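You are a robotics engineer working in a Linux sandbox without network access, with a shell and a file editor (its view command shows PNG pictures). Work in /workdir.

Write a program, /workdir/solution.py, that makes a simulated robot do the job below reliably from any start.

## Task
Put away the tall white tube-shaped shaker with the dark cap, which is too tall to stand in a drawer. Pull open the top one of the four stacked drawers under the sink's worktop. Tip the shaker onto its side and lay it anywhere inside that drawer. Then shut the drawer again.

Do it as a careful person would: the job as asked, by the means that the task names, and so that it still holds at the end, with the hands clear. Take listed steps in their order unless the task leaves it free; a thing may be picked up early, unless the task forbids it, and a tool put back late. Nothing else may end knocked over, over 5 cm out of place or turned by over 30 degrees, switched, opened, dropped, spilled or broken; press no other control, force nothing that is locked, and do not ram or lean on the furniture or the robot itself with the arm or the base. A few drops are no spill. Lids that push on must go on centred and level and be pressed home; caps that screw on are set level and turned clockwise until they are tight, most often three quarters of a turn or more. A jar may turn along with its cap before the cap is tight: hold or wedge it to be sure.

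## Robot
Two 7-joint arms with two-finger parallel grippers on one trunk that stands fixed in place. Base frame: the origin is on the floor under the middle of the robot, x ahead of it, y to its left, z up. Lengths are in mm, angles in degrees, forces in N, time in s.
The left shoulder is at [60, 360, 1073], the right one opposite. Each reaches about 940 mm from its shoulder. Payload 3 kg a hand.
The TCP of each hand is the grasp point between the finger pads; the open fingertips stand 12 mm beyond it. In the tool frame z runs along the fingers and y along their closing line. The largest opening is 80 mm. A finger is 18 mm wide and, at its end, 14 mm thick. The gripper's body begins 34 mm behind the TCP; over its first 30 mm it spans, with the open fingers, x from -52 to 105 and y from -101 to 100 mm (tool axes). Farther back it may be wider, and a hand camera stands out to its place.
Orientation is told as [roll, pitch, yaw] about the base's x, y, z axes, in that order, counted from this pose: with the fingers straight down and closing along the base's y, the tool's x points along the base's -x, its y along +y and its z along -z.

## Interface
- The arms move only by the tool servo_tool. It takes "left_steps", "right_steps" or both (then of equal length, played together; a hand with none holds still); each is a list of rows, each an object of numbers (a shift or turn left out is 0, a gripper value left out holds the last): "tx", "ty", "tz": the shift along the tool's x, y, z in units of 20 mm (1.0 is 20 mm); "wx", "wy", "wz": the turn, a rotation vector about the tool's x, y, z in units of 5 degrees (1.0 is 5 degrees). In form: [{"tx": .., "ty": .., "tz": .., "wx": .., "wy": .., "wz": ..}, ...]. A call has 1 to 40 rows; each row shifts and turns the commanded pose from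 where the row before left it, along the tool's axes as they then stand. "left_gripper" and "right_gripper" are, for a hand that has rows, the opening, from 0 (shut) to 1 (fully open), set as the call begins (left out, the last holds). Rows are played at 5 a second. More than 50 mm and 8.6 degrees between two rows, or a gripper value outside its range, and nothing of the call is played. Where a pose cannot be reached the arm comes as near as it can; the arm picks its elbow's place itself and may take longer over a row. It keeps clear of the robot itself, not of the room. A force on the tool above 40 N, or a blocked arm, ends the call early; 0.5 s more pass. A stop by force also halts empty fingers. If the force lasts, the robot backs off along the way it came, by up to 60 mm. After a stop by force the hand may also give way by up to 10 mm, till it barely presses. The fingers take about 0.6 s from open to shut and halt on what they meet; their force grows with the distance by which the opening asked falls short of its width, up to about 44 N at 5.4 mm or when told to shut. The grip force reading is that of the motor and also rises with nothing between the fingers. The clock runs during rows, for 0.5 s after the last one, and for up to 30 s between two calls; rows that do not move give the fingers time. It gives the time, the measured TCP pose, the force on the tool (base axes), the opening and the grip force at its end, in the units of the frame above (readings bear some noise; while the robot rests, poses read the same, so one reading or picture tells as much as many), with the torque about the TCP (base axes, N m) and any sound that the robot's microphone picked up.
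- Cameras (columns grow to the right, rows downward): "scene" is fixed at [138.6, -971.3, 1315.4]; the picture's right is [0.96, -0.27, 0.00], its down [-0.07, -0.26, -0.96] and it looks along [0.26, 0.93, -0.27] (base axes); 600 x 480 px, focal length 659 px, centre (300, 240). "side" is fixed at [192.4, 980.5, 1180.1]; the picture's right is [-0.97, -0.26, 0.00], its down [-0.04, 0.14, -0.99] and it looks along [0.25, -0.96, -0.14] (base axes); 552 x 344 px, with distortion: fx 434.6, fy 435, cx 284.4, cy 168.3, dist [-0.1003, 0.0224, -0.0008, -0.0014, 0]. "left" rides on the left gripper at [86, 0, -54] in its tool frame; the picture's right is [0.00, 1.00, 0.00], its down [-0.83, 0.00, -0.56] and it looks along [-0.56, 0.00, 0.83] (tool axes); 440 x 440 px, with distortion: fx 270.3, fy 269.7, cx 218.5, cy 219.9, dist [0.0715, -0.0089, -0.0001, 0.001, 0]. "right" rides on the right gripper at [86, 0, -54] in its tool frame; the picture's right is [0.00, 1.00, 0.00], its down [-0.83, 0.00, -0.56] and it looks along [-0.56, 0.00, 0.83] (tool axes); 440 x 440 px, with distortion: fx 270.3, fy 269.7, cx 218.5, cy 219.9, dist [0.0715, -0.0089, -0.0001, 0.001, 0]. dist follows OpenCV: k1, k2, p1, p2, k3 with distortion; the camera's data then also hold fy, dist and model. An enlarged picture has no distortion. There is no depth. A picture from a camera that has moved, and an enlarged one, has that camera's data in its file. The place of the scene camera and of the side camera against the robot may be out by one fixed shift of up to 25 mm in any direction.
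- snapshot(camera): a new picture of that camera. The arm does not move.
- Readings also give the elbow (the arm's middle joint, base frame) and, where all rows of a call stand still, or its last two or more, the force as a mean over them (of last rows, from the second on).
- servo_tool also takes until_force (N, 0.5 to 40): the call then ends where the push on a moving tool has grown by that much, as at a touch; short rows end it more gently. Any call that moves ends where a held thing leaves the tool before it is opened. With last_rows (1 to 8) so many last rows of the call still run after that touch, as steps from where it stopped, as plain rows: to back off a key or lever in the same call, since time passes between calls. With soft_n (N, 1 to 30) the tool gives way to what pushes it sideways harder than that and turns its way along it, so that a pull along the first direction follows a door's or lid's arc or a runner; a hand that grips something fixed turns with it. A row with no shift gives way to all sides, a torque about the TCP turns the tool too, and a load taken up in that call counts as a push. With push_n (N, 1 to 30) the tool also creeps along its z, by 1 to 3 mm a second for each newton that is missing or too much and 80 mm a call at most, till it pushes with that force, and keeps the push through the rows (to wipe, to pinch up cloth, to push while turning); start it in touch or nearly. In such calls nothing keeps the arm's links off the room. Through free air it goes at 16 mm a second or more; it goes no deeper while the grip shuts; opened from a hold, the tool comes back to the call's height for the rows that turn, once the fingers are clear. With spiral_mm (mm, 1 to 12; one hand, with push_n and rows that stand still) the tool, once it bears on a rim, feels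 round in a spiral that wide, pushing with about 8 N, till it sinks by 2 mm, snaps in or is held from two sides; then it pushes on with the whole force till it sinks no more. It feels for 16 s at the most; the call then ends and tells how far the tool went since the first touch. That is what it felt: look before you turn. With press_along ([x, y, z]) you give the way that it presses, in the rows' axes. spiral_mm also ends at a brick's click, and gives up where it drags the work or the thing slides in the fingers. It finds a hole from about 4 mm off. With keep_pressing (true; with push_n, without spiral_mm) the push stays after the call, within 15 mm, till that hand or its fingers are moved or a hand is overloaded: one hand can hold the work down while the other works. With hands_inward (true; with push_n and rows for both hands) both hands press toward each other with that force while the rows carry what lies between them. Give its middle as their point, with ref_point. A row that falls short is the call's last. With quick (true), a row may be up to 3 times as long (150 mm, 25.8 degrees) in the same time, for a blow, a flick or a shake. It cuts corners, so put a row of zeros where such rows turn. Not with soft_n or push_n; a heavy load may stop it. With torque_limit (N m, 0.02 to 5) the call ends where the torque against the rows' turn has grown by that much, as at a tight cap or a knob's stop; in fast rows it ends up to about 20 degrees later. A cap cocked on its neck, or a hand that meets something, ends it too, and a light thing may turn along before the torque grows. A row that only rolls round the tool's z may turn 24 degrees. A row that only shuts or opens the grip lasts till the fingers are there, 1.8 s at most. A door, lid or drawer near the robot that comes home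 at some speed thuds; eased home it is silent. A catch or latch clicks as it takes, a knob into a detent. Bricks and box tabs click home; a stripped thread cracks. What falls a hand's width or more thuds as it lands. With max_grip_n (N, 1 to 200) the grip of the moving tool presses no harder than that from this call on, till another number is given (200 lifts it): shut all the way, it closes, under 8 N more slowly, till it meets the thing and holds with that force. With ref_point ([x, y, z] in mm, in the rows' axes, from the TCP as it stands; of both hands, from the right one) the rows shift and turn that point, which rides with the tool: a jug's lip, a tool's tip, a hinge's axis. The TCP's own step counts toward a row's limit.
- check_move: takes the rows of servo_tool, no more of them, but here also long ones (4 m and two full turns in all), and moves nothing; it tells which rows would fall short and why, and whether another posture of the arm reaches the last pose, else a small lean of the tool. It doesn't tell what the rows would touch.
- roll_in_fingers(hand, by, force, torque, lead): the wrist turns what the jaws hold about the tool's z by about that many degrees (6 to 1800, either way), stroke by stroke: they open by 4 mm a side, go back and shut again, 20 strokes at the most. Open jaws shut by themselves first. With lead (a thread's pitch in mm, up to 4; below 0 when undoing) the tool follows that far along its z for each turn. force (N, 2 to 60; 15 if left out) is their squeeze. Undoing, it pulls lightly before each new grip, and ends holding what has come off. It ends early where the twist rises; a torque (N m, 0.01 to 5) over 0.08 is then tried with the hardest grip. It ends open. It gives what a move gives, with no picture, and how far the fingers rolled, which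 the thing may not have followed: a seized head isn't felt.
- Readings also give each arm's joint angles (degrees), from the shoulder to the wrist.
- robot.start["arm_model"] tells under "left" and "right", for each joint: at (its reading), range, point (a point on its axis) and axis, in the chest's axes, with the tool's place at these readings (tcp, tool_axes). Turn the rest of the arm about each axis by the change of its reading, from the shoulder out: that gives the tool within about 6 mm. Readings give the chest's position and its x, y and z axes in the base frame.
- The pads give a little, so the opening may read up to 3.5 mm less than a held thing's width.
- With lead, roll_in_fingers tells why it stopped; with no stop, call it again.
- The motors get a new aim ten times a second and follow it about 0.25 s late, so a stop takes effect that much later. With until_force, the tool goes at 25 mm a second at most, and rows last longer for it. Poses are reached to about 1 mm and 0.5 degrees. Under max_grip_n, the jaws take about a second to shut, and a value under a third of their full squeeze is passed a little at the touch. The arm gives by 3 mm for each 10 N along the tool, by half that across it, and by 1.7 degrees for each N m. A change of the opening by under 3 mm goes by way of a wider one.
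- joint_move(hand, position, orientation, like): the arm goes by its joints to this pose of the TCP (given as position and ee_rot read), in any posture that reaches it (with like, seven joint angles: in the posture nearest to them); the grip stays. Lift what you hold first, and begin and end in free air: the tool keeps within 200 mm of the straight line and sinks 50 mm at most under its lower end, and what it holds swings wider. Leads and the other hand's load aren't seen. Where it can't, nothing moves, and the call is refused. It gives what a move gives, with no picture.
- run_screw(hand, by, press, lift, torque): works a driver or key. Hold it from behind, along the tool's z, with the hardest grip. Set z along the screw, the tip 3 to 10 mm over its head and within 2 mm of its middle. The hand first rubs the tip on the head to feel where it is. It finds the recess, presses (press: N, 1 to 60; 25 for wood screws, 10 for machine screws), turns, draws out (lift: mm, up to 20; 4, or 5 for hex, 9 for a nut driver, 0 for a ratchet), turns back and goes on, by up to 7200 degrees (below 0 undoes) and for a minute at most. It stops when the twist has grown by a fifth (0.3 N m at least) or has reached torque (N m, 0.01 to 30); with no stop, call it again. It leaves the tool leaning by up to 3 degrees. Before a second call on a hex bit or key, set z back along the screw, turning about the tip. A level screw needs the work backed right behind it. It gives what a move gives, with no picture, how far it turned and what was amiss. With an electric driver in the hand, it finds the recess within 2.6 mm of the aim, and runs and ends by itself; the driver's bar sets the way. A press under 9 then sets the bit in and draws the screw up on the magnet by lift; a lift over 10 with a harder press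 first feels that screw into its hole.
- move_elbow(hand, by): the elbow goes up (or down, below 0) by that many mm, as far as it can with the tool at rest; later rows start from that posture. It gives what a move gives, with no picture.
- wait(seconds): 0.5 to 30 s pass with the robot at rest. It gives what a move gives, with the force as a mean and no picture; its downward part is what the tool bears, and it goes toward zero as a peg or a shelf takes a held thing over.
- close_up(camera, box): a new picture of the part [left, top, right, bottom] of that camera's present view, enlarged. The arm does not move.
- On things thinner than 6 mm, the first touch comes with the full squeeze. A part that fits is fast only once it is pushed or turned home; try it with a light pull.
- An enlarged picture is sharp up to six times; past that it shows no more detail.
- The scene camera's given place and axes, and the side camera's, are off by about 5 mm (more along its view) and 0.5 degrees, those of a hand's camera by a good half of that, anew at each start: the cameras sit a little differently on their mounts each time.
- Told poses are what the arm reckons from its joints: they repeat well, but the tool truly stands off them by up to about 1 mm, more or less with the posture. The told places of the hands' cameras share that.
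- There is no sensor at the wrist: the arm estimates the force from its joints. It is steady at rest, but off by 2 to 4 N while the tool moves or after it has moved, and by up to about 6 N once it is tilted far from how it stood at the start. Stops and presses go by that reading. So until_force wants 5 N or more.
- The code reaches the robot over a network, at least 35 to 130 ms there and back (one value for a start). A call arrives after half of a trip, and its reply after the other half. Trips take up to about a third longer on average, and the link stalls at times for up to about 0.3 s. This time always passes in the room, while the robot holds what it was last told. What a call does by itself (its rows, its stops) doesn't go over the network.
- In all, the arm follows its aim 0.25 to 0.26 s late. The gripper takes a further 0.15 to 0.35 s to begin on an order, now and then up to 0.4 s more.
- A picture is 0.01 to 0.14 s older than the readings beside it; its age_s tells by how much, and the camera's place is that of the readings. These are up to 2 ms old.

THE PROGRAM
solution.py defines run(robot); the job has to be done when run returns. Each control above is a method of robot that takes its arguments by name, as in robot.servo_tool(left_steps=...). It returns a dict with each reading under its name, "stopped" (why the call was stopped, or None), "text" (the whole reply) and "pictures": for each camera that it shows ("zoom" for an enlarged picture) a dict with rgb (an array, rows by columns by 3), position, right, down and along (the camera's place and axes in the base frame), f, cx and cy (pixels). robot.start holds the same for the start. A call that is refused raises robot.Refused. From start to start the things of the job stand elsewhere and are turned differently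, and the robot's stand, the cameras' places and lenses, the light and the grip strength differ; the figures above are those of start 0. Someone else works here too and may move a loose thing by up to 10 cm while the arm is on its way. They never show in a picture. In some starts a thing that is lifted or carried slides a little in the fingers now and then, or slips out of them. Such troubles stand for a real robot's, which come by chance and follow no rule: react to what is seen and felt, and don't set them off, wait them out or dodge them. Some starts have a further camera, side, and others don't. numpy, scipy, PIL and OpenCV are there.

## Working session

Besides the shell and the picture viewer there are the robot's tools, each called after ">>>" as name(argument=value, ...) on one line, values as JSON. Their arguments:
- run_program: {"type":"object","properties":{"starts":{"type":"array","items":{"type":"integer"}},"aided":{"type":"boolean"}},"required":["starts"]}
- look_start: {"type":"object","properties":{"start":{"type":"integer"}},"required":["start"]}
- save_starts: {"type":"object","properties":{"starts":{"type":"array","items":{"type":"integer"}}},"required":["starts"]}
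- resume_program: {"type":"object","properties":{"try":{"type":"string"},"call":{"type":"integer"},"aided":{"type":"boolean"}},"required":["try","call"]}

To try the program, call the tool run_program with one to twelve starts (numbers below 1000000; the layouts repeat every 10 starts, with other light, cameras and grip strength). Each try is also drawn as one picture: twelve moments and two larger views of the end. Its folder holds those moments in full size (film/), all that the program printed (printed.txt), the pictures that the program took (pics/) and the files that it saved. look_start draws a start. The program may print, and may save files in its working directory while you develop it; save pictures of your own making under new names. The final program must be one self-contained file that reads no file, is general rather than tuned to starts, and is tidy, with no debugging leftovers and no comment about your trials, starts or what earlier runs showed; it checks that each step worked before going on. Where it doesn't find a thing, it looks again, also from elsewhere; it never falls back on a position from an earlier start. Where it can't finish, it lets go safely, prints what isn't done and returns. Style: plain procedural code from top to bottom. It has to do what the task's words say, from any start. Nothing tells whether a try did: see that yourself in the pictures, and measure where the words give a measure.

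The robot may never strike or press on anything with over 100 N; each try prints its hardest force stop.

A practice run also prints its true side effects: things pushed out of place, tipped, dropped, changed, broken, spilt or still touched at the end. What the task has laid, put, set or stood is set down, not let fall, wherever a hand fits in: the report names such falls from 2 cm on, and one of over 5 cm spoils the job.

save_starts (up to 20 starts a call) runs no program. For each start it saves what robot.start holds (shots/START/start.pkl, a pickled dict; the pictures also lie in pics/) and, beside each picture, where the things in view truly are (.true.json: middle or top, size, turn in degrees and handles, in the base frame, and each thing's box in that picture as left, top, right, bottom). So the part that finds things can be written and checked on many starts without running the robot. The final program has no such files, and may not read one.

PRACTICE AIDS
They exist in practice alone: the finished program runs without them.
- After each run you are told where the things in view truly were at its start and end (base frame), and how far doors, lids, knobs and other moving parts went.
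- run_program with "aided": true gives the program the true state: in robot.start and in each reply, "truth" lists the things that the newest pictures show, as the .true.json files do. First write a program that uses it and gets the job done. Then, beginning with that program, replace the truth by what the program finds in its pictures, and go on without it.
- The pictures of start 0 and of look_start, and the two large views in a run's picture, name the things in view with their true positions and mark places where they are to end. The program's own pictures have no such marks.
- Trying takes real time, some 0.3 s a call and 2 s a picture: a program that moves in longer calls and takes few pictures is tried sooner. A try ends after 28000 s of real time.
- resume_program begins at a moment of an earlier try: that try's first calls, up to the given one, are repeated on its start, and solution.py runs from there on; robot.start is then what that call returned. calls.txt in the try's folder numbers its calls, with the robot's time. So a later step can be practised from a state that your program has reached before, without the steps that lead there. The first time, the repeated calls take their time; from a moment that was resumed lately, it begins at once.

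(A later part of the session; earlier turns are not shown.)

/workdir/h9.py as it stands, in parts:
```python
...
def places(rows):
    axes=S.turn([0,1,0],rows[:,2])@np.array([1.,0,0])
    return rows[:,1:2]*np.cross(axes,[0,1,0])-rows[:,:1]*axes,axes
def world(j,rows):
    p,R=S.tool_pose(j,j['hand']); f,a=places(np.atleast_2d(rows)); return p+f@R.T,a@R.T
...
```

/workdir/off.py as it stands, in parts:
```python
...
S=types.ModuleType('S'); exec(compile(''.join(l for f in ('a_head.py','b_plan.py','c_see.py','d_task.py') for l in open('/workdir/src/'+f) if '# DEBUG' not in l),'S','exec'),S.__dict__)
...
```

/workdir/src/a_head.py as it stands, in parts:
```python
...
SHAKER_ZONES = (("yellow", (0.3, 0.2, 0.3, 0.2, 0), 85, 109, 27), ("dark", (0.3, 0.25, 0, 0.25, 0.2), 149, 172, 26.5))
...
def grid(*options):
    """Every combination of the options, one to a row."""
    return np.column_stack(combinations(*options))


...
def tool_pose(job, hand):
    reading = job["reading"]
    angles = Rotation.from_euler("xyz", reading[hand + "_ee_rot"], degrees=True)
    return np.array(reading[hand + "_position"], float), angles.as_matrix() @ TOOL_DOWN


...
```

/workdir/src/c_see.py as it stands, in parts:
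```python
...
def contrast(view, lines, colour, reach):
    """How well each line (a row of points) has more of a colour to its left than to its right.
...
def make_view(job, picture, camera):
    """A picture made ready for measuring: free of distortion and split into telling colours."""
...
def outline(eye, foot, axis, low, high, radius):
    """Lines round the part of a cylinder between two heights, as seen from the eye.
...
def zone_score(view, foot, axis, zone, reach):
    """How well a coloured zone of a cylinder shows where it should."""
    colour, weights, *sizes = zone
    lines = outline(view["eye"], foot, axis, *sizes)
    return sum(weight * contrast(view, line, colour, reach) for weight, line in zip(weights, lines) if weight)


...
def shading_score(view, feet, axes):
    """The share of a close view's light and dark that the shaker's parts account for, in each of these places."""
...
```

```bash
cd /workdir && cat src/d_task.py
```

```text
# -------------------------------------------------------------- the drawer

def widest_opening(job):
    """How far the drawer can come out without meeting the robot's stand."""
    out, v = np.meshgrid(np.arange(0, WIDE_OPEN + 1), np.linspace(-1, 1, 61) * FACE_HALF_WIDTH)
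    front = from_unit(job, FACE - out, v, STAND_TOP)
    ahead = np.hypot(np.maximum(front[..., 0] - STAND_FRONT, 0),
                     np.maximum(np.abs(front[..., 1]) - STAND_HALF_WIDTH, 0))
    return float(out[0][np.minimum.accumulate(ahead.min(0)) > 6].max(initial=0))


def plan_slide(job, goal):
    """Plans to take the knob and slide the drawer until it stands that far out."""
    roll, lean = combinations(range(0, 360, 15), range(-80, 73, 8))
    level = turn(UP, job["heading"]) @ turn([0, 1, 0], -90) @ TOOL_DOWN
    rotation = level @ turn(UP, roll) @ turn([0, 1, 0], lean)
    openings = [job["opening"], *np.linspace(job["opening"], goal, 8), goal]
    places = from_unit(job, -np.array(openings), 0, KNOB_HEIGHT) + np.zeros((len(roll), 1, 3))
    places[:, [0, -1]] -= KNOB_STANDOFF * rotation[:, None, :, 2]
    facing = rotation @ unit([0, 0, KNOB_STANDOFF] - CAMERA_PLACE) @ inward(job)
    bias = np.abs(lean) / 6 + 20 * np.maximum(0.5 - facing, 0)  # seen edge on, the knob is hard to make out
    return [plan for hand in HANDS
            for plan in make_plans(job, hand, places, rotation, hand_balls(), bias, openings=openings)]


def take_knob(job, hand):
    """Shut the fingers on the knob, from just before it."""
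    planned, rotation = job["opening"], tool_pose(job, hand)[1]
    set_fingers(job, hand, 60)
    knob = find_knob(job, hand) + 2 * inward(job)
    if abs(job["opening"] - planned) > 30:
        raise Trouble("the drawer is not as far out as was thought")
    stopped = (glide(job, hand, [(knob - 35 * rotation[:, 2], rotation)])
               or glide(job, hand, [(knob, rotation)], until_force=12))
    if stopped and np.linalg.norm(tool_pose(job, hand)[0] - knob) > 5:
        raise Trouble("the hand met something before it was at the knob")
    grip(job, hand, KNOB_WIDTH, soft_n=6, max_grip_n=24)


def slide_by_knob(job, hand, goal):
    """Slide the drawer to the goal, feeling for a stop at the end; tells whether it met one."""
    shut_place = tool_pose(job, hand)[0] + job["opening"] * inward(job)
    near_goal = np.clip(job["opening"], goal - 25, goal + 25)
    for opening, options in ((near_goal, {"step": 12, "soft_n": 8}), (goal or -12, {"step": 3, "until_force": 18})):
        stopped = shift_tool(job, hand, (job["opening"] - opening) * inward(job), **options)
        job["opening"] = (shut_place - tool_pose(job, hand)[0]) @ inward(job)
        if not is_gripping(job, hand, KNOB_WIDTH):
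            raise Trouble("the knob slipped out of the fingers")
        if stopped:
            return True
    return False


def slide_drawer(job, goal):
    """Slide the drawer to the goal, or half way if one posture can't do more; tells whether it met a stop."""
    plans = plan_slide(job, goal)
    if abs(goal - job["opening"]) > 170 and least_cost(plans) > 45:
        goal = (goal + job["opening"]) / 2
        plans = plan_slide(job, goal)
    hand = job["hand"] = start_best_plan(job, plans, hand_balls(80), "the knob")[0]
    try:
        take_knob(job, hand)
        stopped = slide_by_knob(job, hand, goal)
    finally:
        let_go(job, hand, 60, KNOB_STANDOFF)
    find_knob(job, hand)
    set_fingers(job, hand, 80)
    stand_back(job, hand)
    return stopped


def open_drawer(job):
    goal = widest_opening(job)
    for _ in range(4):
        slide_drawer(job, goal)
        if job["opening"] > goal - 12:
            return
    raise Trouble(f"the drawer is only {job['opening']:.0f} mm out")


def shut_drawer(job):
    job["shaker"] = None  # it rides in the drawer, out of the arms' way
    for _ in range(4):
        if slide_drawer(job, 0) and job["opening"] < 15:  # against its stop, and seen to be in
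            return
    raise Trouble(f"the drawer is still {job['opening']:.0f} mm out")


# -------------------------------------------------------------- the shaker

def go_above_shaker(job):
    """Bring up the hand that can best take the shaker and lay it down; gives its way to the grip, and its turn."""
    foot, axis = job["shaker"]
    carried, laying_cost = hand_balls(80), {}
    for hand in HANDS:
        holding = {**job, "hand": hand, "shaker": None, "held": (triples(-GRIP_HEIGHT, 0, 0), triples(1, 0, 0))}
        laying_cost[hand] = min(least_cost(plan_laying(holding)[0]), 500)
    back, above = np.array([(110, 150 * axis[2]), (110, 50 * axis[2]), (110, 0), (50, 0), (0, 0), (0, LIFT)]).T
    for leans in ((0, 6, 12), (-45, -30, -15, 20, 30, 45)):
        around, lean, height = combinations(range(0, 360, 10), leans, GRIP_HEIGHT + np.array([-10, 0, 15, 30]))
        ahead = turn(axis, around) @ across(axis)[0]
        rotation = triples(axis, np.cross(ahead, axis), ahead) @ turn([0, 1, 0], -lean)  # the camera faces the cap
        position = foot + height[:, None] * axis - 2 * ahead
        places = position[:, None] - back[:, None] * rotation[:, None, :, 2] + above[:, None] * UP
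        bias = (np.abs(height - GRIP_HEIGHT) + np.abs(lean)) / 3
        plans = [plan for hand in HANDS
                 for plan in make_plans(job, hand, places, rotation, carried, bias + laying_cost[hand], ["shaker"])]
        if least_cost(plans) < 500:
            break
    job["hand"], row = start_best_plan(job, plans, carried, "the shaker")
    log('grasp', job["hand"], around[row], lean[row], height[row], rotation[row][:, 2], laying_cost)  # DEBUG
    return places[row, [0, 2, 3, 4]], rotation[row]


def reach_for_shaker(job):
    """Bring the open fingers round the shaker, looking on the way; False if it or the jar has been moved."""
    way, rotation = go_above_shaker(job)
    hand, shaker, jar = job["hand"], job["shaker"], job["jar"]
    for stop in range(len(way) - 1):
        view = look(job, hand)
        find_shaker_again(job, [view])
        find_jar(job, [view, look(job, other(hand))])
        log_shaker(job)  # DEBUG
        if displacement(shaker, job["shaker"]) > 14 or (jar is not None and np.linalg.norm(job["jar"] - jar) > 20):
            glide(job, hand, [(place, rotation) for place in way[:stop][::-1]], until_force=8)
            return False
        place = way[stop + 1] + middle_of(job["shaker"]) - middle_of(shaker)
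        if glide(job, hand, [(place, rotation)], step=12):
            raise Trouble("the hand met something on its way to the shaker")
    return True


def pick_up(job):
    if not any(reach_for_shaker(job) for _ in range(4)):
        raise Trouble("the shaker does not keep its place")
    hand, (foot, axis) = job["hand"], job["shaker"]
    grip(job, hand, 2 * RADIUS, max_grip_n=200)
    position, rotation = tool_pose(job, hand)
    job["held"] = (foot - position) @ rotation * [1, 0, 1], unit(axis @ rotation * [1, 0, 1])
    job["shaker"], job["taken from"] = None, (foot, axis, rotation)
    if shift_tool(job, hand, LIFT * UP, step=8) or not is_gripping(job, hand, 2 * RADIUS):
        raise Trouble("the shaker did not come up with the hand")


def held_balls(job):
    return np.vstack([hand_balls(finger_gap(job, job["hand"])), shaker_balls(*job["held"])])


def way_down(job, carried, rotation, heights):
    """For each of the tool's turns, the u at each height that keeps it clearest of the drawer."""
    options = np.arange(FACE_BACK + 50 - job["opening"], FRONT_EDGE - 30, 2.0)
    if not len(options):
        raise Trouble("the drawer is not far enough out")
    solids = [block(job, (FRONT_EDGE, BACK_EDGE), (-900, 900), (WORKTOP_UNDERSIDE, WORKTOP))]
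    for back, top in ((FACE_BACK, FACE_TOP), (BOX_FRONT, BOX_RIM)):
        solids.append(block(job, np.array([FACE, back]) - job["opening"], (-900, 900), (700, top)))
    room = np.array([distance_to_solids(solids, place_balls(carried, from_unit(job, options, 0, z), rotation[:, None]),
                                        carried[:, 3]) for z in heights])
    shortfall = np.maximum(30 - room, 0) ** 3
    sidestep = np.abs(options[:, None] - options)
    sidestep = np.where(sidestep > 8, np.inf, 10 * sidestep)
    total, came_from = shortfall[0], []
    for level in shortfall[1:]:
        totals = total[:, None, :] + sidestep
        came_from.append(totals.argmin(2))
        total = totals.min(2) + level
    chosen = [total.argmin(1)]
    for earlier in came_from[::-1]:
        chosen.append(earlier[np.arange(len(rotation)), chosen[-1]])
    return options[np.array(chosen[::-1]).T]


def plan_laying(job):
    """Plans to lower the held shaker level into the drawer, and the places and turn of each way down."""
    (foot, axis), carried = job["held"], held_balls(job)
    level = TOOL_DOWN @ turn([0, 1, 0], np.degrees(np.arctan(axis[2] / axis[0])))
    rest = BOX_FLOOR + RADIUS - (level @ foot)[2]
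    heights = rest + np.array([175, 150, 130, 115, 100, 90, 80, 70, 60, 50, 40, 20, 0])
    rotation = turn(UP, np.arange(0, 360, 10)) @ level
    u = way_down(job, carried, rotation, heights)
    number, v = combinations(range(len(rotation)), range(-150, 151, 50))
    places, rotation = from_unit(job, u[number.astype(int)], v[:, None], heights), rotation[number.astype(int)]
    return make_plans(job, job["hand"], places, rotation, carried, np.abs(v) / 40, ["drawer floor"]), places, rotation


def lower_and_release(job, places, rotation):
    """Lower the shaker along the places, open the fingers only if it rests at the last, and come back up."""
    hand, (foot, axis) = job["hand"], job["held"]
    way = [(place, rotation) for place in places]
    touched = (glide(job, hand, way[:-1], until_force=8)
               or glide(job, hand, [way[-1], (places[-1] - 45 * UP, rotation)], step=2.5, until_force=8))
    position, rotation = tool_pose(job, hand)
    held = is_gripping(job, hand, 2 * RADIUS)
    rests = held and touched and position[2] < places[-1][2] + 18
    log('lowered', position - places[-1], to_unit(job, position), touched, held)  # DEBUG
    if rests or not held:
        set_fingers(job, hand, 80)
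        job["shaker"] = (position + rotation @ foot, rotation @ axis) if rests else None
        job["held"] = None
    glide(job, hand, [pose for pose in way[::-1] if pose[0][2] > position[2]])
    if not rests:
        raise Trouble("the shaker did not come to rest at the right height" if held else "the shaker slipped out")


def put_back(job):
    """Set the held shaker down where it was taken from."""
    (foot, axis), (home_foot, home_axis, rotation) = job["held"], job["taken from"]
    tilt = np.cross(rotation @ axis, home_axis)
    rotation = turn(tilt, np.degrees(np.arcsin(np.linalg.norm(tilt)))) @ rotation
    places = home_foot - rotation @ foot + np.array([LIFT, 10, 0])[:, None] * UP
    plans = make_plans(job, job["hand"], places[None, :2], rotation[None], held_balls(job), np.zeros(1))
    start_best_plan(job, plans, held_balls(job), "where the shaker was", middle_of(job["held"]))
    lower_and_release(job, places, rotation)


def lay_in_drawer(job):
    """Tip the held shaker onto its side over the drawer and set it down inside."""
    find_held_shaker(job)
    for _ in range(3):
        planned = job["held"]
        plans, places, rotation = plan_laying(job)
        if not plans:
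            put_back(job)
            raise Trouble("the shaker does not go into the drawer as it was held")
        row = start_best_plan(job, plans, held_balls(job), "the drawer", middle_of(planned))[1]
        find_held_shaker(job)
        if displacement(planned, job["held"]) < 7:
            break
    lower_and_release(job, places[row], rotation[row])


def lies_in_drawer(job):
    return job["shaker"] is not None and job["shaker"][1][2] < 0.7 and job["shaker"][0][2] < BOX_RIM


def put_shaker_away(job):
    if job["held"] is None:
        survey(job)
        if job["laid"] and lies_in_drawer(job):
            return
        pick_up(job)
    lay_in_drawer(job)
    job["laid"] = True
    find_shaker_again(job, [look(job, hand) for hand in HANDS])
    stand_back(job, job["hand"])


# ----------------------------------------------------------------- the job

def recover(job):
    """After a trouble, let things come to rest, and take the hand out of the way unless it holds the shaker."""
    order(job, "wait", seconds=3)
    if job["hand"] and not (job["held"] and is_gripping(job, job["hand"], 2 * RADIUS)):
        job["held"] = None
        let_go(job, job["hand"])
        stand_back(job, job["hand"])
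        job["hand"] = None


def give_up(job):
    """Leave the hands empty and clear; a held shaker goes back to its place, or else down where it is."""
    if job["held"]:
        try:
            put_back(job)
        except Trouble:
            shift_tool(job, job["hand"], -300 * UP, until_force=8)
        job["held"] = None
        recover(job)


def keep_trying(job, step, after_trouble=False):
    """Try a step until it works; tells whether it did."""
    for attempt in range(TRIES):
        try:
            if attempt or after_trouble:
                recover(job)
            step(job)
            return True
        except (Trouble, job["robot"].Refused) as trouble:
            print(f"Trouble: {trouble}.")
            log('TROUBLE', trouble)  # DEBUG
    return False


def run(robot):
    job = {"robot": robot, "reading": robot.start, "random": np.random.default_rng(0),
           "arms": {hand: read_arm(robot.start, hand) for hand in HANDS},
           "camera shifts": {hand: [] for hand in HANDS},
           "origin": None, "heading": 0.0, "opening": 0.0, "shaker": None, "jar": None,
           "hand": None, "held": None, "taken from": None, "laid": False}
    steps = (("find the sink unit", find_unit), ("find the shaker", survey), ("open the drawer", open_drawer),
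             ("lay the shaker in the drawer", put_shaker_away), ("shut the drawer", shut_drawer))
    for number, (_, step) in enumerate(steps):
        if not keep_trying(job, step):
            keep_trying(job, give_up, after_trouble=True)
            print("Not done:", ", ".join(name for name, _ in steps[number:]) + ".")
            return
    print("The shaker lies in the top drawer, and the drawer is shut.")
```

```bash
cd /workdir && ls; ls -d */ | head -50; cat rep.sh; cat mos.py; cat h9.py; echo ------; cat h10.py
```

```text
__pycache__
a.txt
b.txt
build.sh
core0.py
e.py
e30.py
e31.py
e32.py
e33.py
e34.py
e35.py
ed.py
fake.py
ff.sh
geo.py
h1.py
h10.py
h2.py
h3.py
h4.py
h5.py
h6.py
h7.py
h8.py
h9.py
held.py
inj.sh
k1.py
k2.py
k3.py
k4.py
k4.txt
k5.py
k6.py
k7.py
k8.py
knobs.pkl
lint.py
m.png
map.py
map2.py
mkheld.py
mont.py
mos.py
off.py
old
p1.py
pics
pk.py
probe.py
rep.sh
runs
shots
solution.py
src
start0
summ.py
t1.py
t10.py
t11.py
t2.py
t3.py
t4.py
t5.py
t6.py
t7.py
t8.py
t9.py
tile.py
u1.py
u2.py
v
__pycache__/
old/
pics/
runs/
shots/
src/
start0/
v/
#!/bin/bash
# rep.sh run-prefix : the telling lines of the logs
for d in /workdir/runs/$1*; do echo "== $(basename $d)"; grep -E 'TROUBLE|unit [0-9]|HELDERR|NEARERR|knob seen|lowered|grasp|in hand|search yellow|true move must' $d/log.txt | cut -c1-${2:-110} | sed 's/  */ /g; s/stopped in row.*//' | cut -d' ' -f2- | tr '\n' ';' | sed 's/\[ *0\. 0\. 100\.\]//g; s/search yellow/S/g; s/True 910.0//g; s/knob seen/K/g; s/ 910\. *\]/]/g'; echo; done
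import glob,sys,json,os
import numpy as np
from PIL import Image, ImageDraw
r,cam,a,b=sys.argv[1],sys.argv[2],int(sys.argv[3]),int(sys.argv[4])
fs=[f for f in sorted(glob.glob(f'/workdir/runs/{r}/pics/*{cam}.png')) if a<=int(os.path.basename(f)[:3])<=b]
n=4 if len(fs)<=16 else 5; s=1320//n
im=Image.new('RGB',(n*s,s*((len(fs)+n-1)//n)))
for i,f in enumerate(fs):
    p=Image.open(f).convert('RGB').resize((s,s)); ImageDraw.Draw(p).text((5,5),os.path.basename(f),fill='red'); im.paste(p,(i%n*s,i//n*s))
    j=json.load(open(f[:-3]+'json')); print(os.path.basename(f),j['position'],j['along'])
im.save('/workdir/m.png')
from off import *
D=pickle.load(open('v/held2.pkl','rb'))
def places(rows):
    axes=S.turn([0,1,0],rows[:,2])@np.array([1.,0,0])
    return rows[:,1:2]*np.cross(axes,[0,1,0])-rows[:,:1]*axes,axes
def world(j,rows):
    p,R=S.tool_pose(j,j['hand']); f,a=places(np.atleast_2d(rows)); return p+f@R.T,a@R.T
if __name__=='__main__':
  ims=[]
  for d in D:
    if d['name'] in('731558/060_','731558/060','731558/084','731558/probe') or any(x in d['name'] for x in('011_start35/19','011_start35/21','012_start58/21','012_start58/23','014_start66/31','015_start88/21','011_start37/25','015_start86/23','014_start70/23')):
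        j=d['job']; pic,cam=d['pics'][0]; v=S.make_view(j,pic,cam); f,a=world(j,d['true'])
        L=[]
        for z,r in ((149,26.5),(172,26.5),(176,24.5),(122,27),(109,27)):
            t=np.radians(np.arange(0,361,6)); u,w=S.across(a[0]); L.append(f[0]+z*a[0]+r*(np.cos(t)[:,None]*u+np.sin(t)[:,None]*w))
        ims.append(cv2.putText(draw(pic,v,L,1),d['name']+str(d['true']),(3,14),0,.5,(0,255,255)))
  ims+= [ims[0]*0]*(-len(ims)%3)
  cv2.imwrite('m.png',np.vstack([np.hstack(ims[i:i+3]) for i in range(0,len(ims),3)]))
------
from h9 import *
for d in D:
    if d['name'].startswith('731558') and 'probe' not in d['name']:
        j=d['job']; p,R=S.tool_pose(j,'right'); q,m=S.solve(j['arms']['right'],p[None],R[None],S.joints(j,'right')[None],30); j['reading']['right_joint angles']=q[0]
pickle.dump(D,open('v/held2.pkl','wb'))
for d in D:
    if any(x in d['name'] for x in('731558/084','731558/probe','011_start35/21','012_start58/23','015_start86/23')):
        j=d['job']; pic,cam=d['pics'][0]; v=S.make_view(j,pic,cam); print(d['name'],d['true'])
        for t in d['true'][2]+np.arange(-15,21,3):
            def comp(rows,reach):
                f,a=world(j,np.column_stack([rows,np.full(len(rows),t)]))
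                L=S.outline(v['eye'],f,a,149,172,26.5)
                return np.array([S.zone_score(v,f,a,S.SHAKER_ZONES[0],reach),*[S.contrast(v,L[i],'dark',reach) for i in (0,1,3,4)],S.shading_score(v,f,a)])
            W=np.array([.3,.7*.3,.7*.25,.7*.25,.7*.2,1.5])
            val,m=S.best_fit(lambda r,re:W@comp(r,re),S.grid(d['true'][0]+np.arange(-16,17,4),range(-9,25,3)),(3,3),3)
            print('  tilt %3.0f'%t,val,'%.2f'%m,'yellow,low,side,side,top,shade',(100*comp(val[None],1)[:,0]).round())
```

```bash
cd /workdir && ls runs | tail -30; for s in 533 200 644 1088; do d=$(ls -d runs/019*start$s); echo == $d; ls $d; cat $d/printed.txt; done; cat off.py
```

```text
016_start106
016_start107
016_start108
016_start109
016_start1238
016_start4563
017_start103
018_start113
018_start114
018_start117
018_start118
018_start123
018_start127
018_start133
018_start138
018_start143
018_start173
019_start1088
019_start1199
019_start200
019_start20483
019_start311
019_start422
019_start533
019_start644
019_start731558
019_start755
019_start866
019_start977
020_start731558
== runs/019_start533
calls.txt
film
film.png
pics
printed.txt
solution.py
The shaker lies in the top drawer, and the drawer is shut.
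== runs/019_start200
calls.txt
film
film.png
pics
printed.txt
solution.py
Trouble: the shaker did not come up with the hand.
The shaker lies in the top drawer, and the drawer is shut.
== runs/019_start644
calls.txt
film
film.png
pics
printed.txt
solution.py
The shaker lies in the top drawer, and the drawer is shut.
== runs/019_start1088
calls.txt
film
film.png
pics
printed.txt
solution.py
The shaker lies in the top drawer, and the drawer is shut.
import types,pickle,glob,numpy as np,cv2,time,warnings,sys,os,copy
np.set_printoptions(precision=1,suppress=True,linewidth=200)
S=types.ModuleType('S'); exec(compile(''.join(l for f in ('a_head.py','b_plan.py','c_see.py','d_task.py') for l in open('/workdir/src/'+f) if '# DEBUG' not in l),'S','exec'),S.__dict__)
def true_unit(T):
    d=T['top sink unit drawer']; a=np.array(d['axis']); o=np.array(d['handles'][0])-a*d.get('now',0)
    return np.array([o[0],o[1],np.degrees(np.arctan2(-a[1],-a[0]))])
def lp(f):
    d=pickle.load(open(f,'rb')); job=dict(d['job']); job['reading']=d['reading']; job.setdefault('camera shifts',{h:[] for h in S.HANDS}); return d,job
def lv(f):
    d,j=lp(f); return d,j,S.make_view(j,d['pic'],d['cam'])
def draw(pic,view,lines,k=2):
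    K=np.array([[pic['f'],0,pic['cx']],[0,pic.get('fy',pic['f']),pic['cy']],[0,0,1]])
    im=cv2.undistort(pic['rgb'],K,np.array(pic.get('dist',np.zeros(5)),float))[:,:,::-1].copy()
    im[view['depth']<250]=im[view['depth']<250]//2+np.array([60,0,0],np.uint8)
    im=cv2.resize(im,None,fx=k,fy=k,interpolation=cv2.INTER_CUBIC)
    for l in lines:
        p=(l.reshape(-1,3)-view['eye'])@view['matrix'].T
        if (p[:,2]>1).all(): cv2.polylines(im,[(((p[:,:2]/p[:,2:])+.5)*k*16-8).astype(np.int32)],False,(0,0,255),1,cv2.LINE_AA,4)
    return im
```

View /workdir/runs/019_start533/film.png

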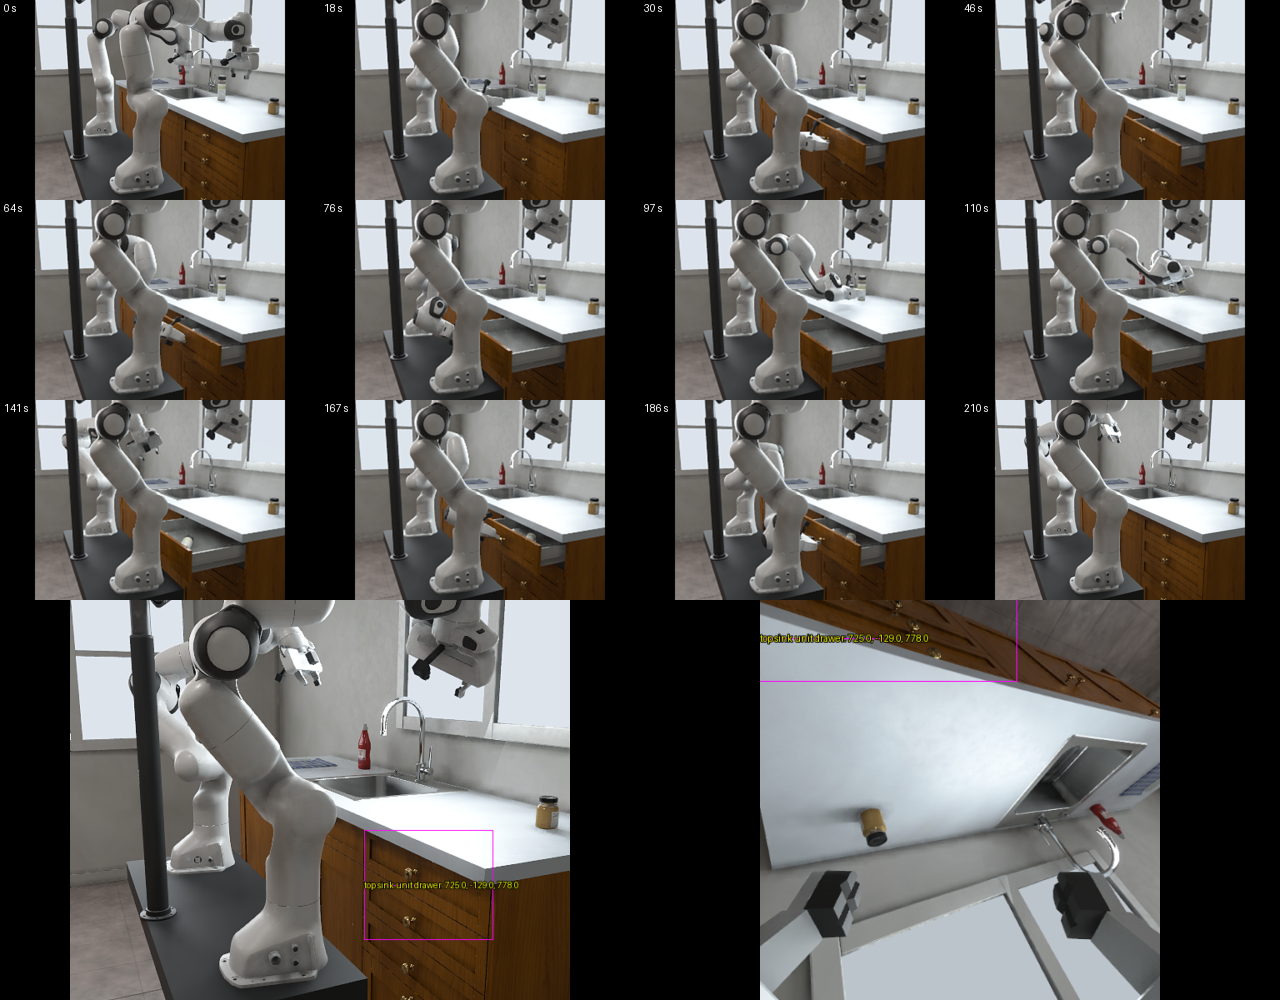

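```bash
cd /workdir && ls runs/019_start533/pics | grep png | tr '\n' ' '; echo; cut -c1-150 runs/019_start200/calls.txt | sed -n 1,200p | awk '{print}' | cut -c1-110 | sed -n 35,75p
```

```text
000_left.png 000_right.png 000_scene.png 005_left.png 006_right.png 009_left.png 010_right.png 020_left.png 031_left.png 049_left.png 059_left.png 069_left.png 070_right.png 075_left.png 076_right.png 079_left.png 080_right.png 082_left.png 083_right.png 088_left.png 089_right.png 096_left.png 097_right.png 104_left.png 105_right.png 118_left.png 127_left.png 141_left.png 151_left.png 
35 54.9 s joint_move
36 56.5 s joint_move
37 57.9 s joint_move
38 61.6 s servo_tool
39 61.7 s snapshot
40 62.7 s servo_tool
41 64.7 s servo_tool
42 67.8 s servo_tool
43 70.5 s servo_tool
44 72.9 s servo_tool
45 75.7 s servo_tool
46 77.0 s servo_tool
47 77.1 s snapshot
48 79.5 s servo_tool
49 81.0 s joint_move
50 82.2 s joint_move
51 83.9 s joint_move
52 85.6 s joint_move
53 87.4 s joint_move
54 87.4 s snapshot
55 87.6 s snapshot
56 93.3 s joint_move
57 94.8 s joint_move
58 96.5 s joint_move
59 96.5 s snapshot
60 96.7 s snapshot
61 100.1 s servo_tool
62 100.1 s snapshot
63 100.3 s snapshot
64 102.1 s servo_tool
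65 102.1 s snapshot
66 102.2 s snapshot
67 104.0 s servo_tool
68 106.4 s servo_tool
69 107.7 s servo_tool
70 111.2 s wait
71 111.3 s snapshot
72 111.4 s snapshot
73 114.9 s joint_move
74 116.1 s joint_move
75 117.4 s joint_move
```

```bash
cd /workdir && python3 - <<'E'
import glob,os
from PIL import Image, ImageDraw
fs=[f for f in sorted(glob.glob('runs/019_start200/pics/*.png')) if 59<=int(os.path.basename(f)[:3])<=100]
print([os.path.basename(f) for f in fs])
n=5;s=264
im=Image.new('RGB',(n*s,s*((len(fs)+n-1)//n)))
for i,f in enumerate(fs):
    p=Image.open(f).convert('RGB').resize((s,s)); ImageDraw.Draw(p).text((5,5),os.path.basename(f),fill='red'); im.paste(p,(i%n*s,i//n*s))
im.save('m.png')
E
```

```text
['059_left.png', '068_left.png', '069_right.png', '074_left.png', '075_right.png', '078_left.png', '079_right.png', '081_left.png', '082_right.png', '088_left.png', '089_right.png', '099_left.png', '100_right.png']
```

View /workdir/m.png

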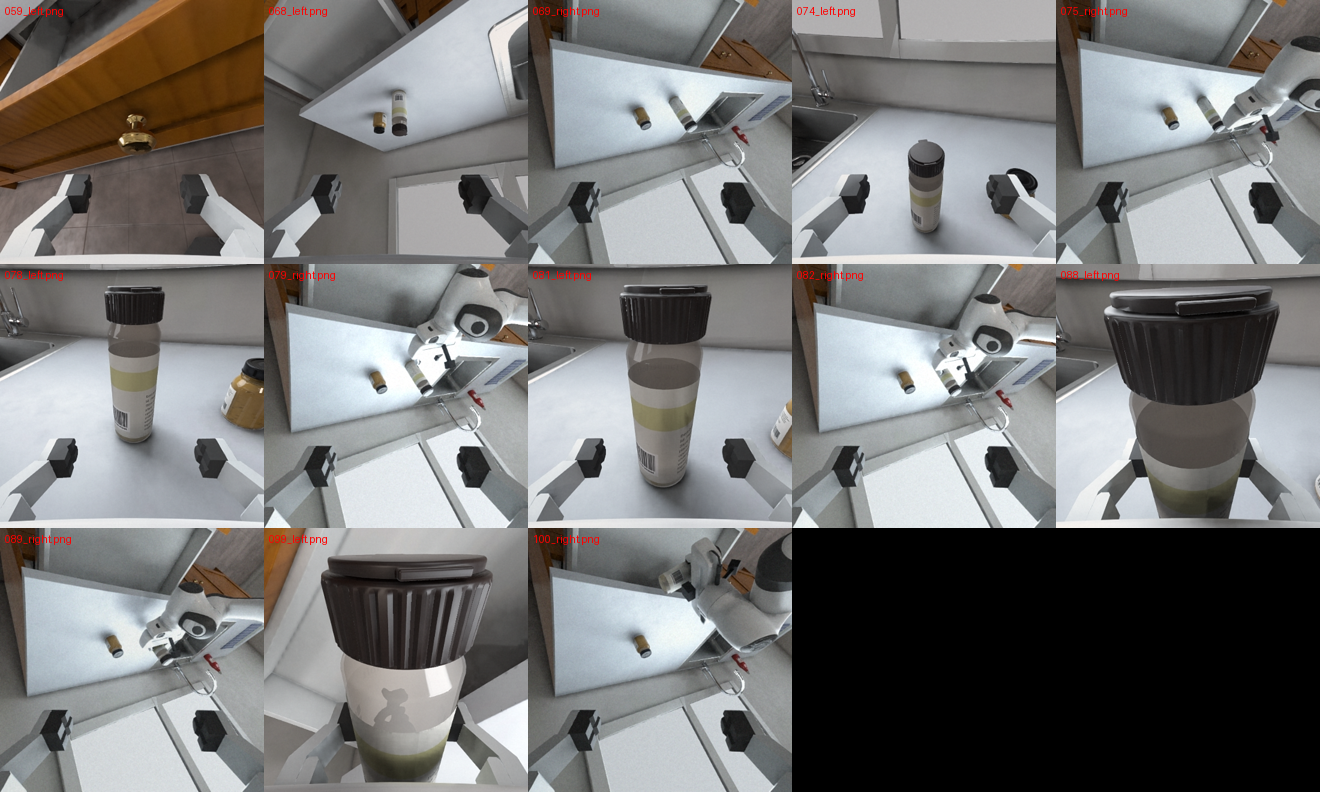

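```bash
cd /workdir && cat src/e_log.py | head -90; cat h5.py; python3 - <<'E'
from h9 import *
for d in D:
    j=d['job']; p,R=S.tool_pose(j,j['hand']); f,a=j['held']
    print(d['name'],np.array(d['true']),'prev',np.array([-f@a,f@np.cross(a,[0,1,0]),np.degrees(np.arctan2(-a[2],a[0]))]),'up %.1f'%(R@a)[2],len(d['pics']))
E
```

```text
import pickle, time
np.set_printoptions(precision=1, suppress=True, linewidth=200)
T0 = time.process_time()
LOGFILE = open('log.txt', 'w')
COUNT = [0]
TRUTH = {}
def log(*a):
    print('%.1f' % (time.process_time() - T0), *[round(float(x), 1) if isinstance(x, (float, np.floating)) else x for x in a], file=LOGFILE, flush=True)
def note(r):
    for o in r.get("truth") or []:
        n = o["name"]
        if n in ("garlic powder shaker", "mustard jar") and n in TRUTH and np.linalg.norm(np.subtract(o["centre"], TRUTH[n]["centre"])) > 4:
            log('   true move', n, TRUTH[n]["centre"], o["centre"], o["tilt"])
        TRUTH[n] = o
def log_order(job, control, a):
    r = job["reading"]; h = a.get("hand") or ("left" if "left_steps" in a else "right")
    if control != "joint_move" or r["stopped"]:
        log('  ', r["time"], control, h, {k: (len(v) if k.endswith('steps') else v) for k, v in a.items() if k not in ('position', 'orientation', 'like')},
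            np.array(r[h + "_position"]), 'gap', r[h + "_finger_gap"], r[h + "_gripper_force"], r[h + "_ft_force"], (r["stopped"] or '')[:90])
def log_picture(job, picture, camera):
    COUNT[0] += 1
    log('picture', COUNT[0], camera)
    pickle.dump(dict(pic=picture, cam=camera, reading={k: v for k, v in job["reading"].items() if k not in ("pictures", "text")}, truth=dict(TRUTH),
                     job={k: v for k, v in job.items() if k not in ("robot", "reading", "random")}), open(f"{COUNT[0]:02d}_{camera}.pkl", "wb"))
def look(job, camera):
    r = job["robot"].snapshot(camera=camera); note(r)
    return make_view(job, r["pictures"][camera], camera)
def true_shaker():
    c, t = [np.array(TRUTH[n]["centre"]) for n in ("garlic powder shaker", "garlic shaker cap")]
    return c - 84 * unit(t - c), unit(t - c)
def log_held(job):
    log('   held', job["held"][0], 100 * job["held"][1])
    if "garlic shaker cap" in TRUTH:
        p, R = tool_pose(job, job["hand"]); f, a = true_shaker(); t = ((f - p) @ R, a @ R)
        log('   true held', t[0], 100 * t[1], 'HELDERR', displacement(t, job["held"]))
def log_shaker(job):
    if "garlic shaker cap" in TRUTH:
        log('   NEARERR', (middle_of(job["shaker"]) - middle_of(true_shaker())) @ tool_pose(job, job["hand"])[1], 'jar', None if job["jar"] is None or "mustard jar" not in TRUTH else (job["jar"] - TRUTH["mustard jar"]["centre"])[:2])

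def log_route(job, hand, corners, carried):
    if corners is not None:
        room = clearance(job, hand, fill_in(corners[None], 60), carried)[0]
        log('   route', hand, 'room', room[0], room.min(), room[-1], 'at', room.argmin(), np.round(corners, 1).tolist())
from off import *
D=pickle.load(open('v/held.pkl','rb'))
import h1
E=[]
for d in D:
    for prior in ('start','near'):
        raw=copy.deepcopy(d['raw']); j=raw[0][2]; hand=raw[0][1]
        views={c:S.make_view(jj,p,c) for p,c,jj in raw}
        S.look=lambda job,c: views[c]
        S.is_gripping=lambda *a: True
        j['hand']=hand; t=d['truth']; tp=h1.par(t)
        f,a=h1.places(np.array([[85,2,0. if prior=='start' else tp[2]]])) ; j['held']=(f[0],a[0])
        t0=time.time(); S.find_held_shaker(j); e=h1.par(j['held'])-tp; E.append(e)
        if S.displacement(j['held'],t)>7: print(d['name'],prior,tp,e,'%.1f'%S.displacement(j['held'],t),'%.1fs'%(time.time()-t0))
E=np.array(E); print(len(E),E.mean(0),E.std(0),abs(E).max(0))
011_start31/19_left [121.9   0.8   0.1] prev [90.   1.3 -0. ] up 1.0 2
011_start31/21_left [121.5   0.9  -0.2] prev [117.9   0.3   2. ] up 0.0 2
011_start32/17_left [90.1  3.  -0. ] prev [89.8  2.4 -0. ] up 1.0 2
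011_start32/19_left [89.2  3.8  0.3] prev [90.6  2.  -0.7] up -0.0 2
011_start33/19_left [89.6  4.7 -0. ] prev [89.9  2.  -0. ] up 1.0 2
011_start33/21_left [91.3  6.9  2.5] prev [91.5  3.5 -1.7] up 0.0 2
011_start33/23_left [91.  8.  1.] prev [89.9  5.9  2.5] up 0.0 2
011_start34/21_left [90.3  4.3 -0.3] prev [90.3  1.7 -0.4] up 1.0 2
011_start34/23_left [92.5  3.5 -0.2] prev [97.4  4.4 -0.4] up -0.0 2
011_start34/25_left [92.5  2.8 -0.3] prev [89.9  2.7 -0.2] up 0.0 2
011_start35/17_left [116.3   2.5   0.6] prev [89.6  2.3  0.1] up 1.0 2
011_start35/19_left [116.6   2.1   0.6] prev [118.6   1.9  -2.3] up 0.0 2
011_start35/21_left [117.    2.7   0.9] prev [118.3   6.4   6.9] up 0.0 2
011_start36/17_left [90.1  2.6 -0. ] prev [89.7  1.6 -0. ] up 1.0 2
011_start36/19_left [89.1  3.1  0.4] prev [88.6  1.2 -0.6] up -0.0 2
011_start37/19_left [110.9   3.1  -0. ] prev [89.9  1.8 -0. ] up 1.0 2
011_start37/21_left [118.7   6.7   7.1] prev [115.9   3.6   0.9] up -0.0 2
011_start37/23_left [120.    6.8  13.8] prev [118.    5.6   6.2] up -0.0 2
011_start37/25_left [119.6   6.   13.3] prev [118.5   5.3  13.2] up -0.0 2
011_start39/21_left [115.1   3.7  -0.5] prev [90.5  2.6  0. ] up 1.0 2
011_start39/23_left [113.8   4.3   2.2] prev [119.6   3.5  -2.2] up 0.0 2
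011_start39/25_left [113.8   4.5   8.3] prev [111.8   2.2   2.4] up 0.0 2
011_start39/27_left [117.3   5.7  16.2] prev [112.7   1.1   7.1] up -0.0 2
012_start40/19_left [88.   2.1 -0. ] prev [87.8  2.  -0. ] up 1.0 2
012_start40/21_left [88.4  2.9 -0.1] prev [89.3  1.3 -2.4] up -0.0 2
012_start41/17_left [88.4  2.6  0.1] prev [88.7  1.8  0. ] up 1.0 2
012_start41/19_left [87.7  2.7 -0.4] prev [85.5  1.5 -0.4] up -0.0 2
012_start42/17_left [87.9  2.8  0. ] prev [88.1  2.4  0. ] up 1.0 2
012_start42/19_left [87.6  4.   0.2] prev [88.   2.6 -1.3] up -0.0 2
012_start43/19_left [88.3  2.   0. ] prev [88.1  1.8  0. ] up 1.0 2
012_start43/21_left [87.7  2.   0.4] prev [87.2  0.6 -0.9] up 0.0 2
012_start44/19_left [88.2  2.6  0. ] prev [87.8  1.1  0. ] up 1.0 2
012_start44/21_left [87.4  2.1 -0.1] prev [85.6  1.2 -0.9] up -0.0 2
012_start45/17_left [88.9  1.5 -0.1] prev [88.2  2.3 -0.1] up 1.0 2
012_start45/19_left [87.7  1.9 -0.2] prev [83.8  2.3  2. ] up -0.0 2
012_start45/21_left [87.3  1.9 -0.7] prev [88.4  0.9 -1.5] up 0.0 2
012_start46/17_left [87.3  3.6  0. ] prev [87.5  2.2 -0. ] up 1.0 2
012_start46/19_left [87.9  3.   0.1] prev [85.2  1.5  0.2] up 0.0 2
012_start47/19_left [87.9  1.7 -0.1] prev [87.9  2.   0. ] up 1.0 2
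012_start47/21_left [86.4  1.8  0. ] prev [89.3  0.9 -0.7] up -0.0 2
012_start48/17_left [88.3  3.7  0.1] prev [88.1  2.2  0.1] up 1.0 2
012_start48/19_left [87.4  3.1  0.3] prev [86.4  1.6  0.1] up -0.0 2
012_start49/17_left [88.1  2.3  0.3] prev [88.   2.1  0.2] up 1.0 2
012_start49/19_left [89.   2.2  0.1] prev [87.2  1.8 -0.7] up -0.0 2
012_start57/19_left [89.1  2.9 -0. ] prev [88.9  2.4 -0.2] up 1.0 2
012_start57/21_left [87.7  2.2 -0.1] prev [87.7  1.1 -0.9] up -0.0 2
012_start58/17_left [116.4   4.2   0.1] prev [87.8  1.9  0.2] up 1.0 2
012_start58/19_left [137.8   5.5   9.6] prev [113.9   1.5  -0.3] up -0.0 2
012_start58/21_left [137.9   5.5   9.5] prev [139.6   8.6  10.2] up 0.0 2
012_start58/23_left [137.5   5.1   9.8] prev [138.7   8.5  18.9] up 0.0 2
014_start66/19_left [87.2  2.8 -0. ] prev [88.   2.2 -0.1] up 1.0 2
014_start66/29_right [112.1   2.7  29.9] prev [117.2   1.5  30.8] up 0.0 2
014_start66/31_right [111.9   4.   29.5] prev [42.6  1.8 31. ] up -0.0 2
014_start66/33_right [112.7   3.2  29.8] prev [81.7  3.8 15.3] up -0.0 2
014_start67/21_left [88.1  2.5  0. ] prev [88.3  2.2 -0. ] up 1.0 2
014_start67/31_left [75.3  3.2  0.1] prev [76.7  2.4  0.1] up -0.0 2
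014_start67/33_left [75.1  2.6 -0.3] prev [75.4  1.1 -1.8] up -0.0 2
014_start68/33_right [117.9   4.    6.1] prev [117.6   2.    6.1] up 1.0 2
014_start68/43_right [87.1  2.9 -0.1] prev [87.9  2.1 -0.1] up -0.0 2
014_start68/45_right [86.2  3.  -0.2] prev [85.2  0.9 -1. ] up 0.0 2
014_start69/19_left [87.2  1.7  0. ] prev [87.   2.1  0. ] up 1.0 2
014_start69/21_left [86.7  1.6  0. ] prev [86.4  0.8 -0.8] up -0.0 2
014_start69/31_left [87.9  2.6 -0.7] prev [87.4  2.   0. ] up 0.0 2
014_start69/33_left [88.1  3.2 -0.1] prev [86.1  1.  -0.2] up -0.0 2
014_start70/21_left [87.7  2.   0. ] prev [87.6  2.7  0. ] up 1.0 2
014_start70/23_left [86.4  4.4  0.7] prev [85.9  2.5 -0.3] up -0.0 2
014_start70/25_left [86.5  4.7  0.4] prev [91.6  0.6 -7.1] up 0.0 2
014_start70/27_left [86.5  4.7  0.8] prev [83.8  0.5 -0.8] up -0.0 2
014_start70/37_left [86.1  1.6  0.4] prev [88.4  1.2 -0.3] up 0.0 2
014_start70/39_left [85.9  1.4  0.1] prev [87.1  1.1 -2.1] up 0.0 2
014_start71/21_left [87.2  1.  -0. ] prev [87.5  1.9 -0. ] up 1.0 2
014_start71/23_left [88.   0.5  0.4] prev [89.4  0.9 -1.2] up -0.0 2
014_start72/22_left [88.3  3.9 -0. ] prev [88.1  2.5 -0.1] up 1.0 2
014_start72/24_left [87.7  3.8  0.1] prev [85.2  1.5  0.2] up 0.0 2
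014_start73/24_left [88.5  3.3  0.4] prev [88.3  1.4 -0.3] up 1.0 2
014_start73/26_left [88.3  2.4 -0.4] prev [89.8  1.8 -2.4] up 0.0 2
014_start74/24_left [111.7   1.2   0. ] prev [88.5  1.9 -0. ] up 1.0 2
014_start74/26_left [111.7   3.4   0.9] prev [105.5   1.9  -0.6] up 0.0 2
014_start75/19_left [88.2  2.7  0. ] prev [88.2  1.9  0. ] up 1.0 2
014_start75/21_left [82.   3.4 -0. ] prev [87.7  1.9 -1.6] up -0.0 2
014_start76/19_left [87.2  1.4  0.2] prev [87.9  1.5  0.2] up 1.0 2
014_start76/41_right [87.8  3.7 -0.1] prev [88.3  2.2 -0.1] up 0.0 2
014_start76/43_right [88.   3.  -0.4] prev [88.3  2.5 -1.9] up -0.0 2
015_start80/21_left [87.9  2.6 -0. ] prev [87.9  1.8  0. ] up 1.0 2
015_start80/23_left [88.8  2.5  0.2] prev [86.7  1.8 -1.3] up -0.0 2
015_start81/19_left [87.4  1.8  0.2] prev [87.2  1.4  0.2] up 1.0 2
015_start81/21_left [85.3  2.7  0.4] prev [86.9  0.9 -0.4] up -0.0 2
015_start82/19_left [104.7   1.9   0.4] prev [88.4  2.4 -0. ] up 1.0 2
015_start82/21_left [105.4   1.1   0.2] prev [101.4   1.1   0.2] up -0.0 2
015_start83/20_left [88.1  3.8  0.1] prev [88.1  2.5  0. ] up 1.0 2
015_start83/22_left [88.6  3.4  0.2] prev [85.3  2.1  0.2] up -0.0 2
015_start84/21_left [104.1   2.2   0.3] prev [87.7  2.1  0. ] up 1.0 2
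015_start84/23_left [103.3   1.7  -0.7] prev [99.5  1.7  0.1] up -0.0 2
015_start85/19_left [87.7  2.6 -0. ] prev [87.9  1.9 -0. ] up 1.0 2
015_start85/21_left [95.2  3.1 -0.3] prev [89.   1.9 -2.4] up 0.0 2
015_start85/23_left [94.3  3.   0.1] prev [96.3  1.8 -3.6] up 0.0 2
015_start86/19_left [88.2  0.2 -0.2] prev [88.5  1.2 -0.2] up 1.0 2
015_start86/21_left [91.1  0.8 -0.9] prev [85.9  0.7  0.4] up -0.0 2
015_start86/23_left [91.5 -1.3  0.1] prev [89.8  7.4  4. ] up 0.0 2
015_start87/21_left [88.5  3.8  0. ] prev [88.7  2.6  0. ] up 1.0 2
015_start87/23_left [89.2  3.4 -0.6] prev [87.7  2.6 -1.3] up 0.0 2
015_start88/19_right [117.2   2.6  12.2] prev [117.9   2.1  12.2] up 1.0 2
015_start88/21_right [116.7   5.2  14.9] prev [116.3   3.   11.7] up -0.0 2
015_start89/19_left [88.3  2.  -0.5] prev [88.3  2.  -0.2] up 1.0 2
015_start89/21_left [87.8  2.3 -0.5] prev [87.6  1.2 -1.2] up 0.0 2
017_start103/21_left [87.9  4.6  0. ] prev [87.8  1.7  0. ] up 1.0 2
017_start103/23_left [89.8  7.   1.1] prev [89.8  1.6 -2.2] up 0.0 2
018_start113/21_left [88.4  2.7 -0. ] prev [88.3  2.   0. ] up 1.0 2
018_start113/23_left [88.6  2.1 -0.2] prev [87.2  1.5 -0.4] up -0.0 2
018_start114/24_left [88.2  2.3 -0.3] prev [88.5  2.3 -0.1] up 1.0 2
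018_start114/26_left [88.1  2.8 -0.3] prev [86.8  1.  -0.9] up 0.0 2
018_start117/24_left [87.6  1.5  0. ] prev [88.2  1.5 -0. ] up 1.0 2
018_start117/26_left [87.7  0.9  0.3] prev [86.7  0.  -1. ] up 0.0 2
018_start118/19_right [118.1   4.2  11.9] prev [118.    2.4  11.8] up 1.0 2
018_start118/21_right [117.9   3.6  14.7] prev [116.6   2.4  10.1] up -0.0 2
018_start123/22_left [88.1  2.4  0. ] prev [88.   2.1  0. ] up 1.0 2
018_start123/24_left [88.2  3.5  0.4] prev [89.2  2.  -0.7] up 0.0 2
018_start127/22_left [118.3   4.8  -0.2] prev [87.9  2.5  0. ] up 1.0 2
018_start127/24_left [119.9   4.3   0.2] prev [121.    3.7  -3.2] up 0.0 2
018_start133/22_left [88.4  1.3  0. ] prev [88.2  1.5 -0. ] up 1.0 2
018_start133/24_left [86.2  1.7  0.3] prev [85.4  0.7  0.1] up -0.0 2
018_start138/22_right [118.4   5.    5.6] prev [118.2   1.3   6. ] up 1.0 2
018_start138/24_right [119.9   2.8   5.4] prev [116.7   1.9   4. ] up 0.0 2
018_start143/20_left [88.4  3.   0. ] prev [88.   2.3  0. ] up 1.0 2
018_start143/22_left [88.   2.2  0.1] prev [86.7  1.8 -2.6] up 0.0 2
018_start173/21_left [88.4  3.1  0.4] prev [88.6  1.8  0. ] up 1.0 2
018_start173/23_left [88.2  2.7  0.1] prev [85.6  1.1 -0.1] up -0.0 2
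731558/060 [118.   3.  12.] prev [116.3   3.   11.7] up 1.0 1
731558/070 [118.   3.  13.] prev [116.3   3.   11.7] up -0.1 1
731558/077 [118.   3.  13.] prev [116.3   3.   11.7] up -0.2 1
731558/084 [118.   3.  13.] prev [116.3   3.   11.7] up -0.2 1
731558/105 [118.   3.  13.] prev [116.3   3.   11.7] up -0.2 1
731558/124 [118.   3.  13.] prev [116.3   3.   11.7] up -0.2 1
731558/150 [118.   3.  13.] prev [116.3   3.   11.7] up -0.1 1
731558/probe [118.6   3.4  13.2] prev [116.3   3.   11.7] up -0.2 2
```

```bash
cd /workdir && cat > h11.py <<'E'
from h9 import *
H,O,T=np.arange(-12,13,2),np.arange(-3,18,1),np.arange(-21,22,1.5)
out=[]
for d in D:
    j=d['job']; rows=S.grid(H+d['true'][0],O,T+d['true'][2]); f,a=world(j,rows)
    c={}
    for n,(pic,cam) in enumerate(d['pics']):
        v=S.make_view(j,pic,cam)
        c['y%d'%n]=S.zone_score(v,f,a,S.SHAKER_ZONES[0],1)
        if n: c['d1']=S.zone_score(v,f,a,S.SHAKER_ZONES[1],1); continue
        L=S.outline(v['eye'],f,a,149,172,26.5)
        c['low']=S.contrast(v,L[0],'dark',1); c['side']=(S.contrast(v,L[1],'dark',1)+S.contrast(v,L[3],'dark',1))/2; c['top']=S.contrast(v,L[4],'dark',1)
        c['lid']=S.contrast(v,S.outline(v['eye'],f,a,172,176,24.5)[4],'dark',1)
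        c['lid2']=S.contrast(v,S.outline(v['eye'],f,a,172,175,25)[4],'dark',1)
        c['shade']=np.hstack([S.shading_score(v,f[k:k+3000],a[k:k+3000]) for k in range(0,len(f),3000)])
    p,R=S.tool_pose(j,j['hand'])
    out.append(dict(name=d['name'],true=np.array(d['true']),rows=rows.astype(np.float32),c={k:np.float32(x) for k,x in c.items()},up=(R@places(np.array([d['true']]))[1][0])[2],prev=j['held']))
pickle.dump(out,open('v/vol.pkl','wb'))
E
time python3 h11.py
```

```text
real	1m13.060s
user	1m47.748s
sys	0m8.677s
```

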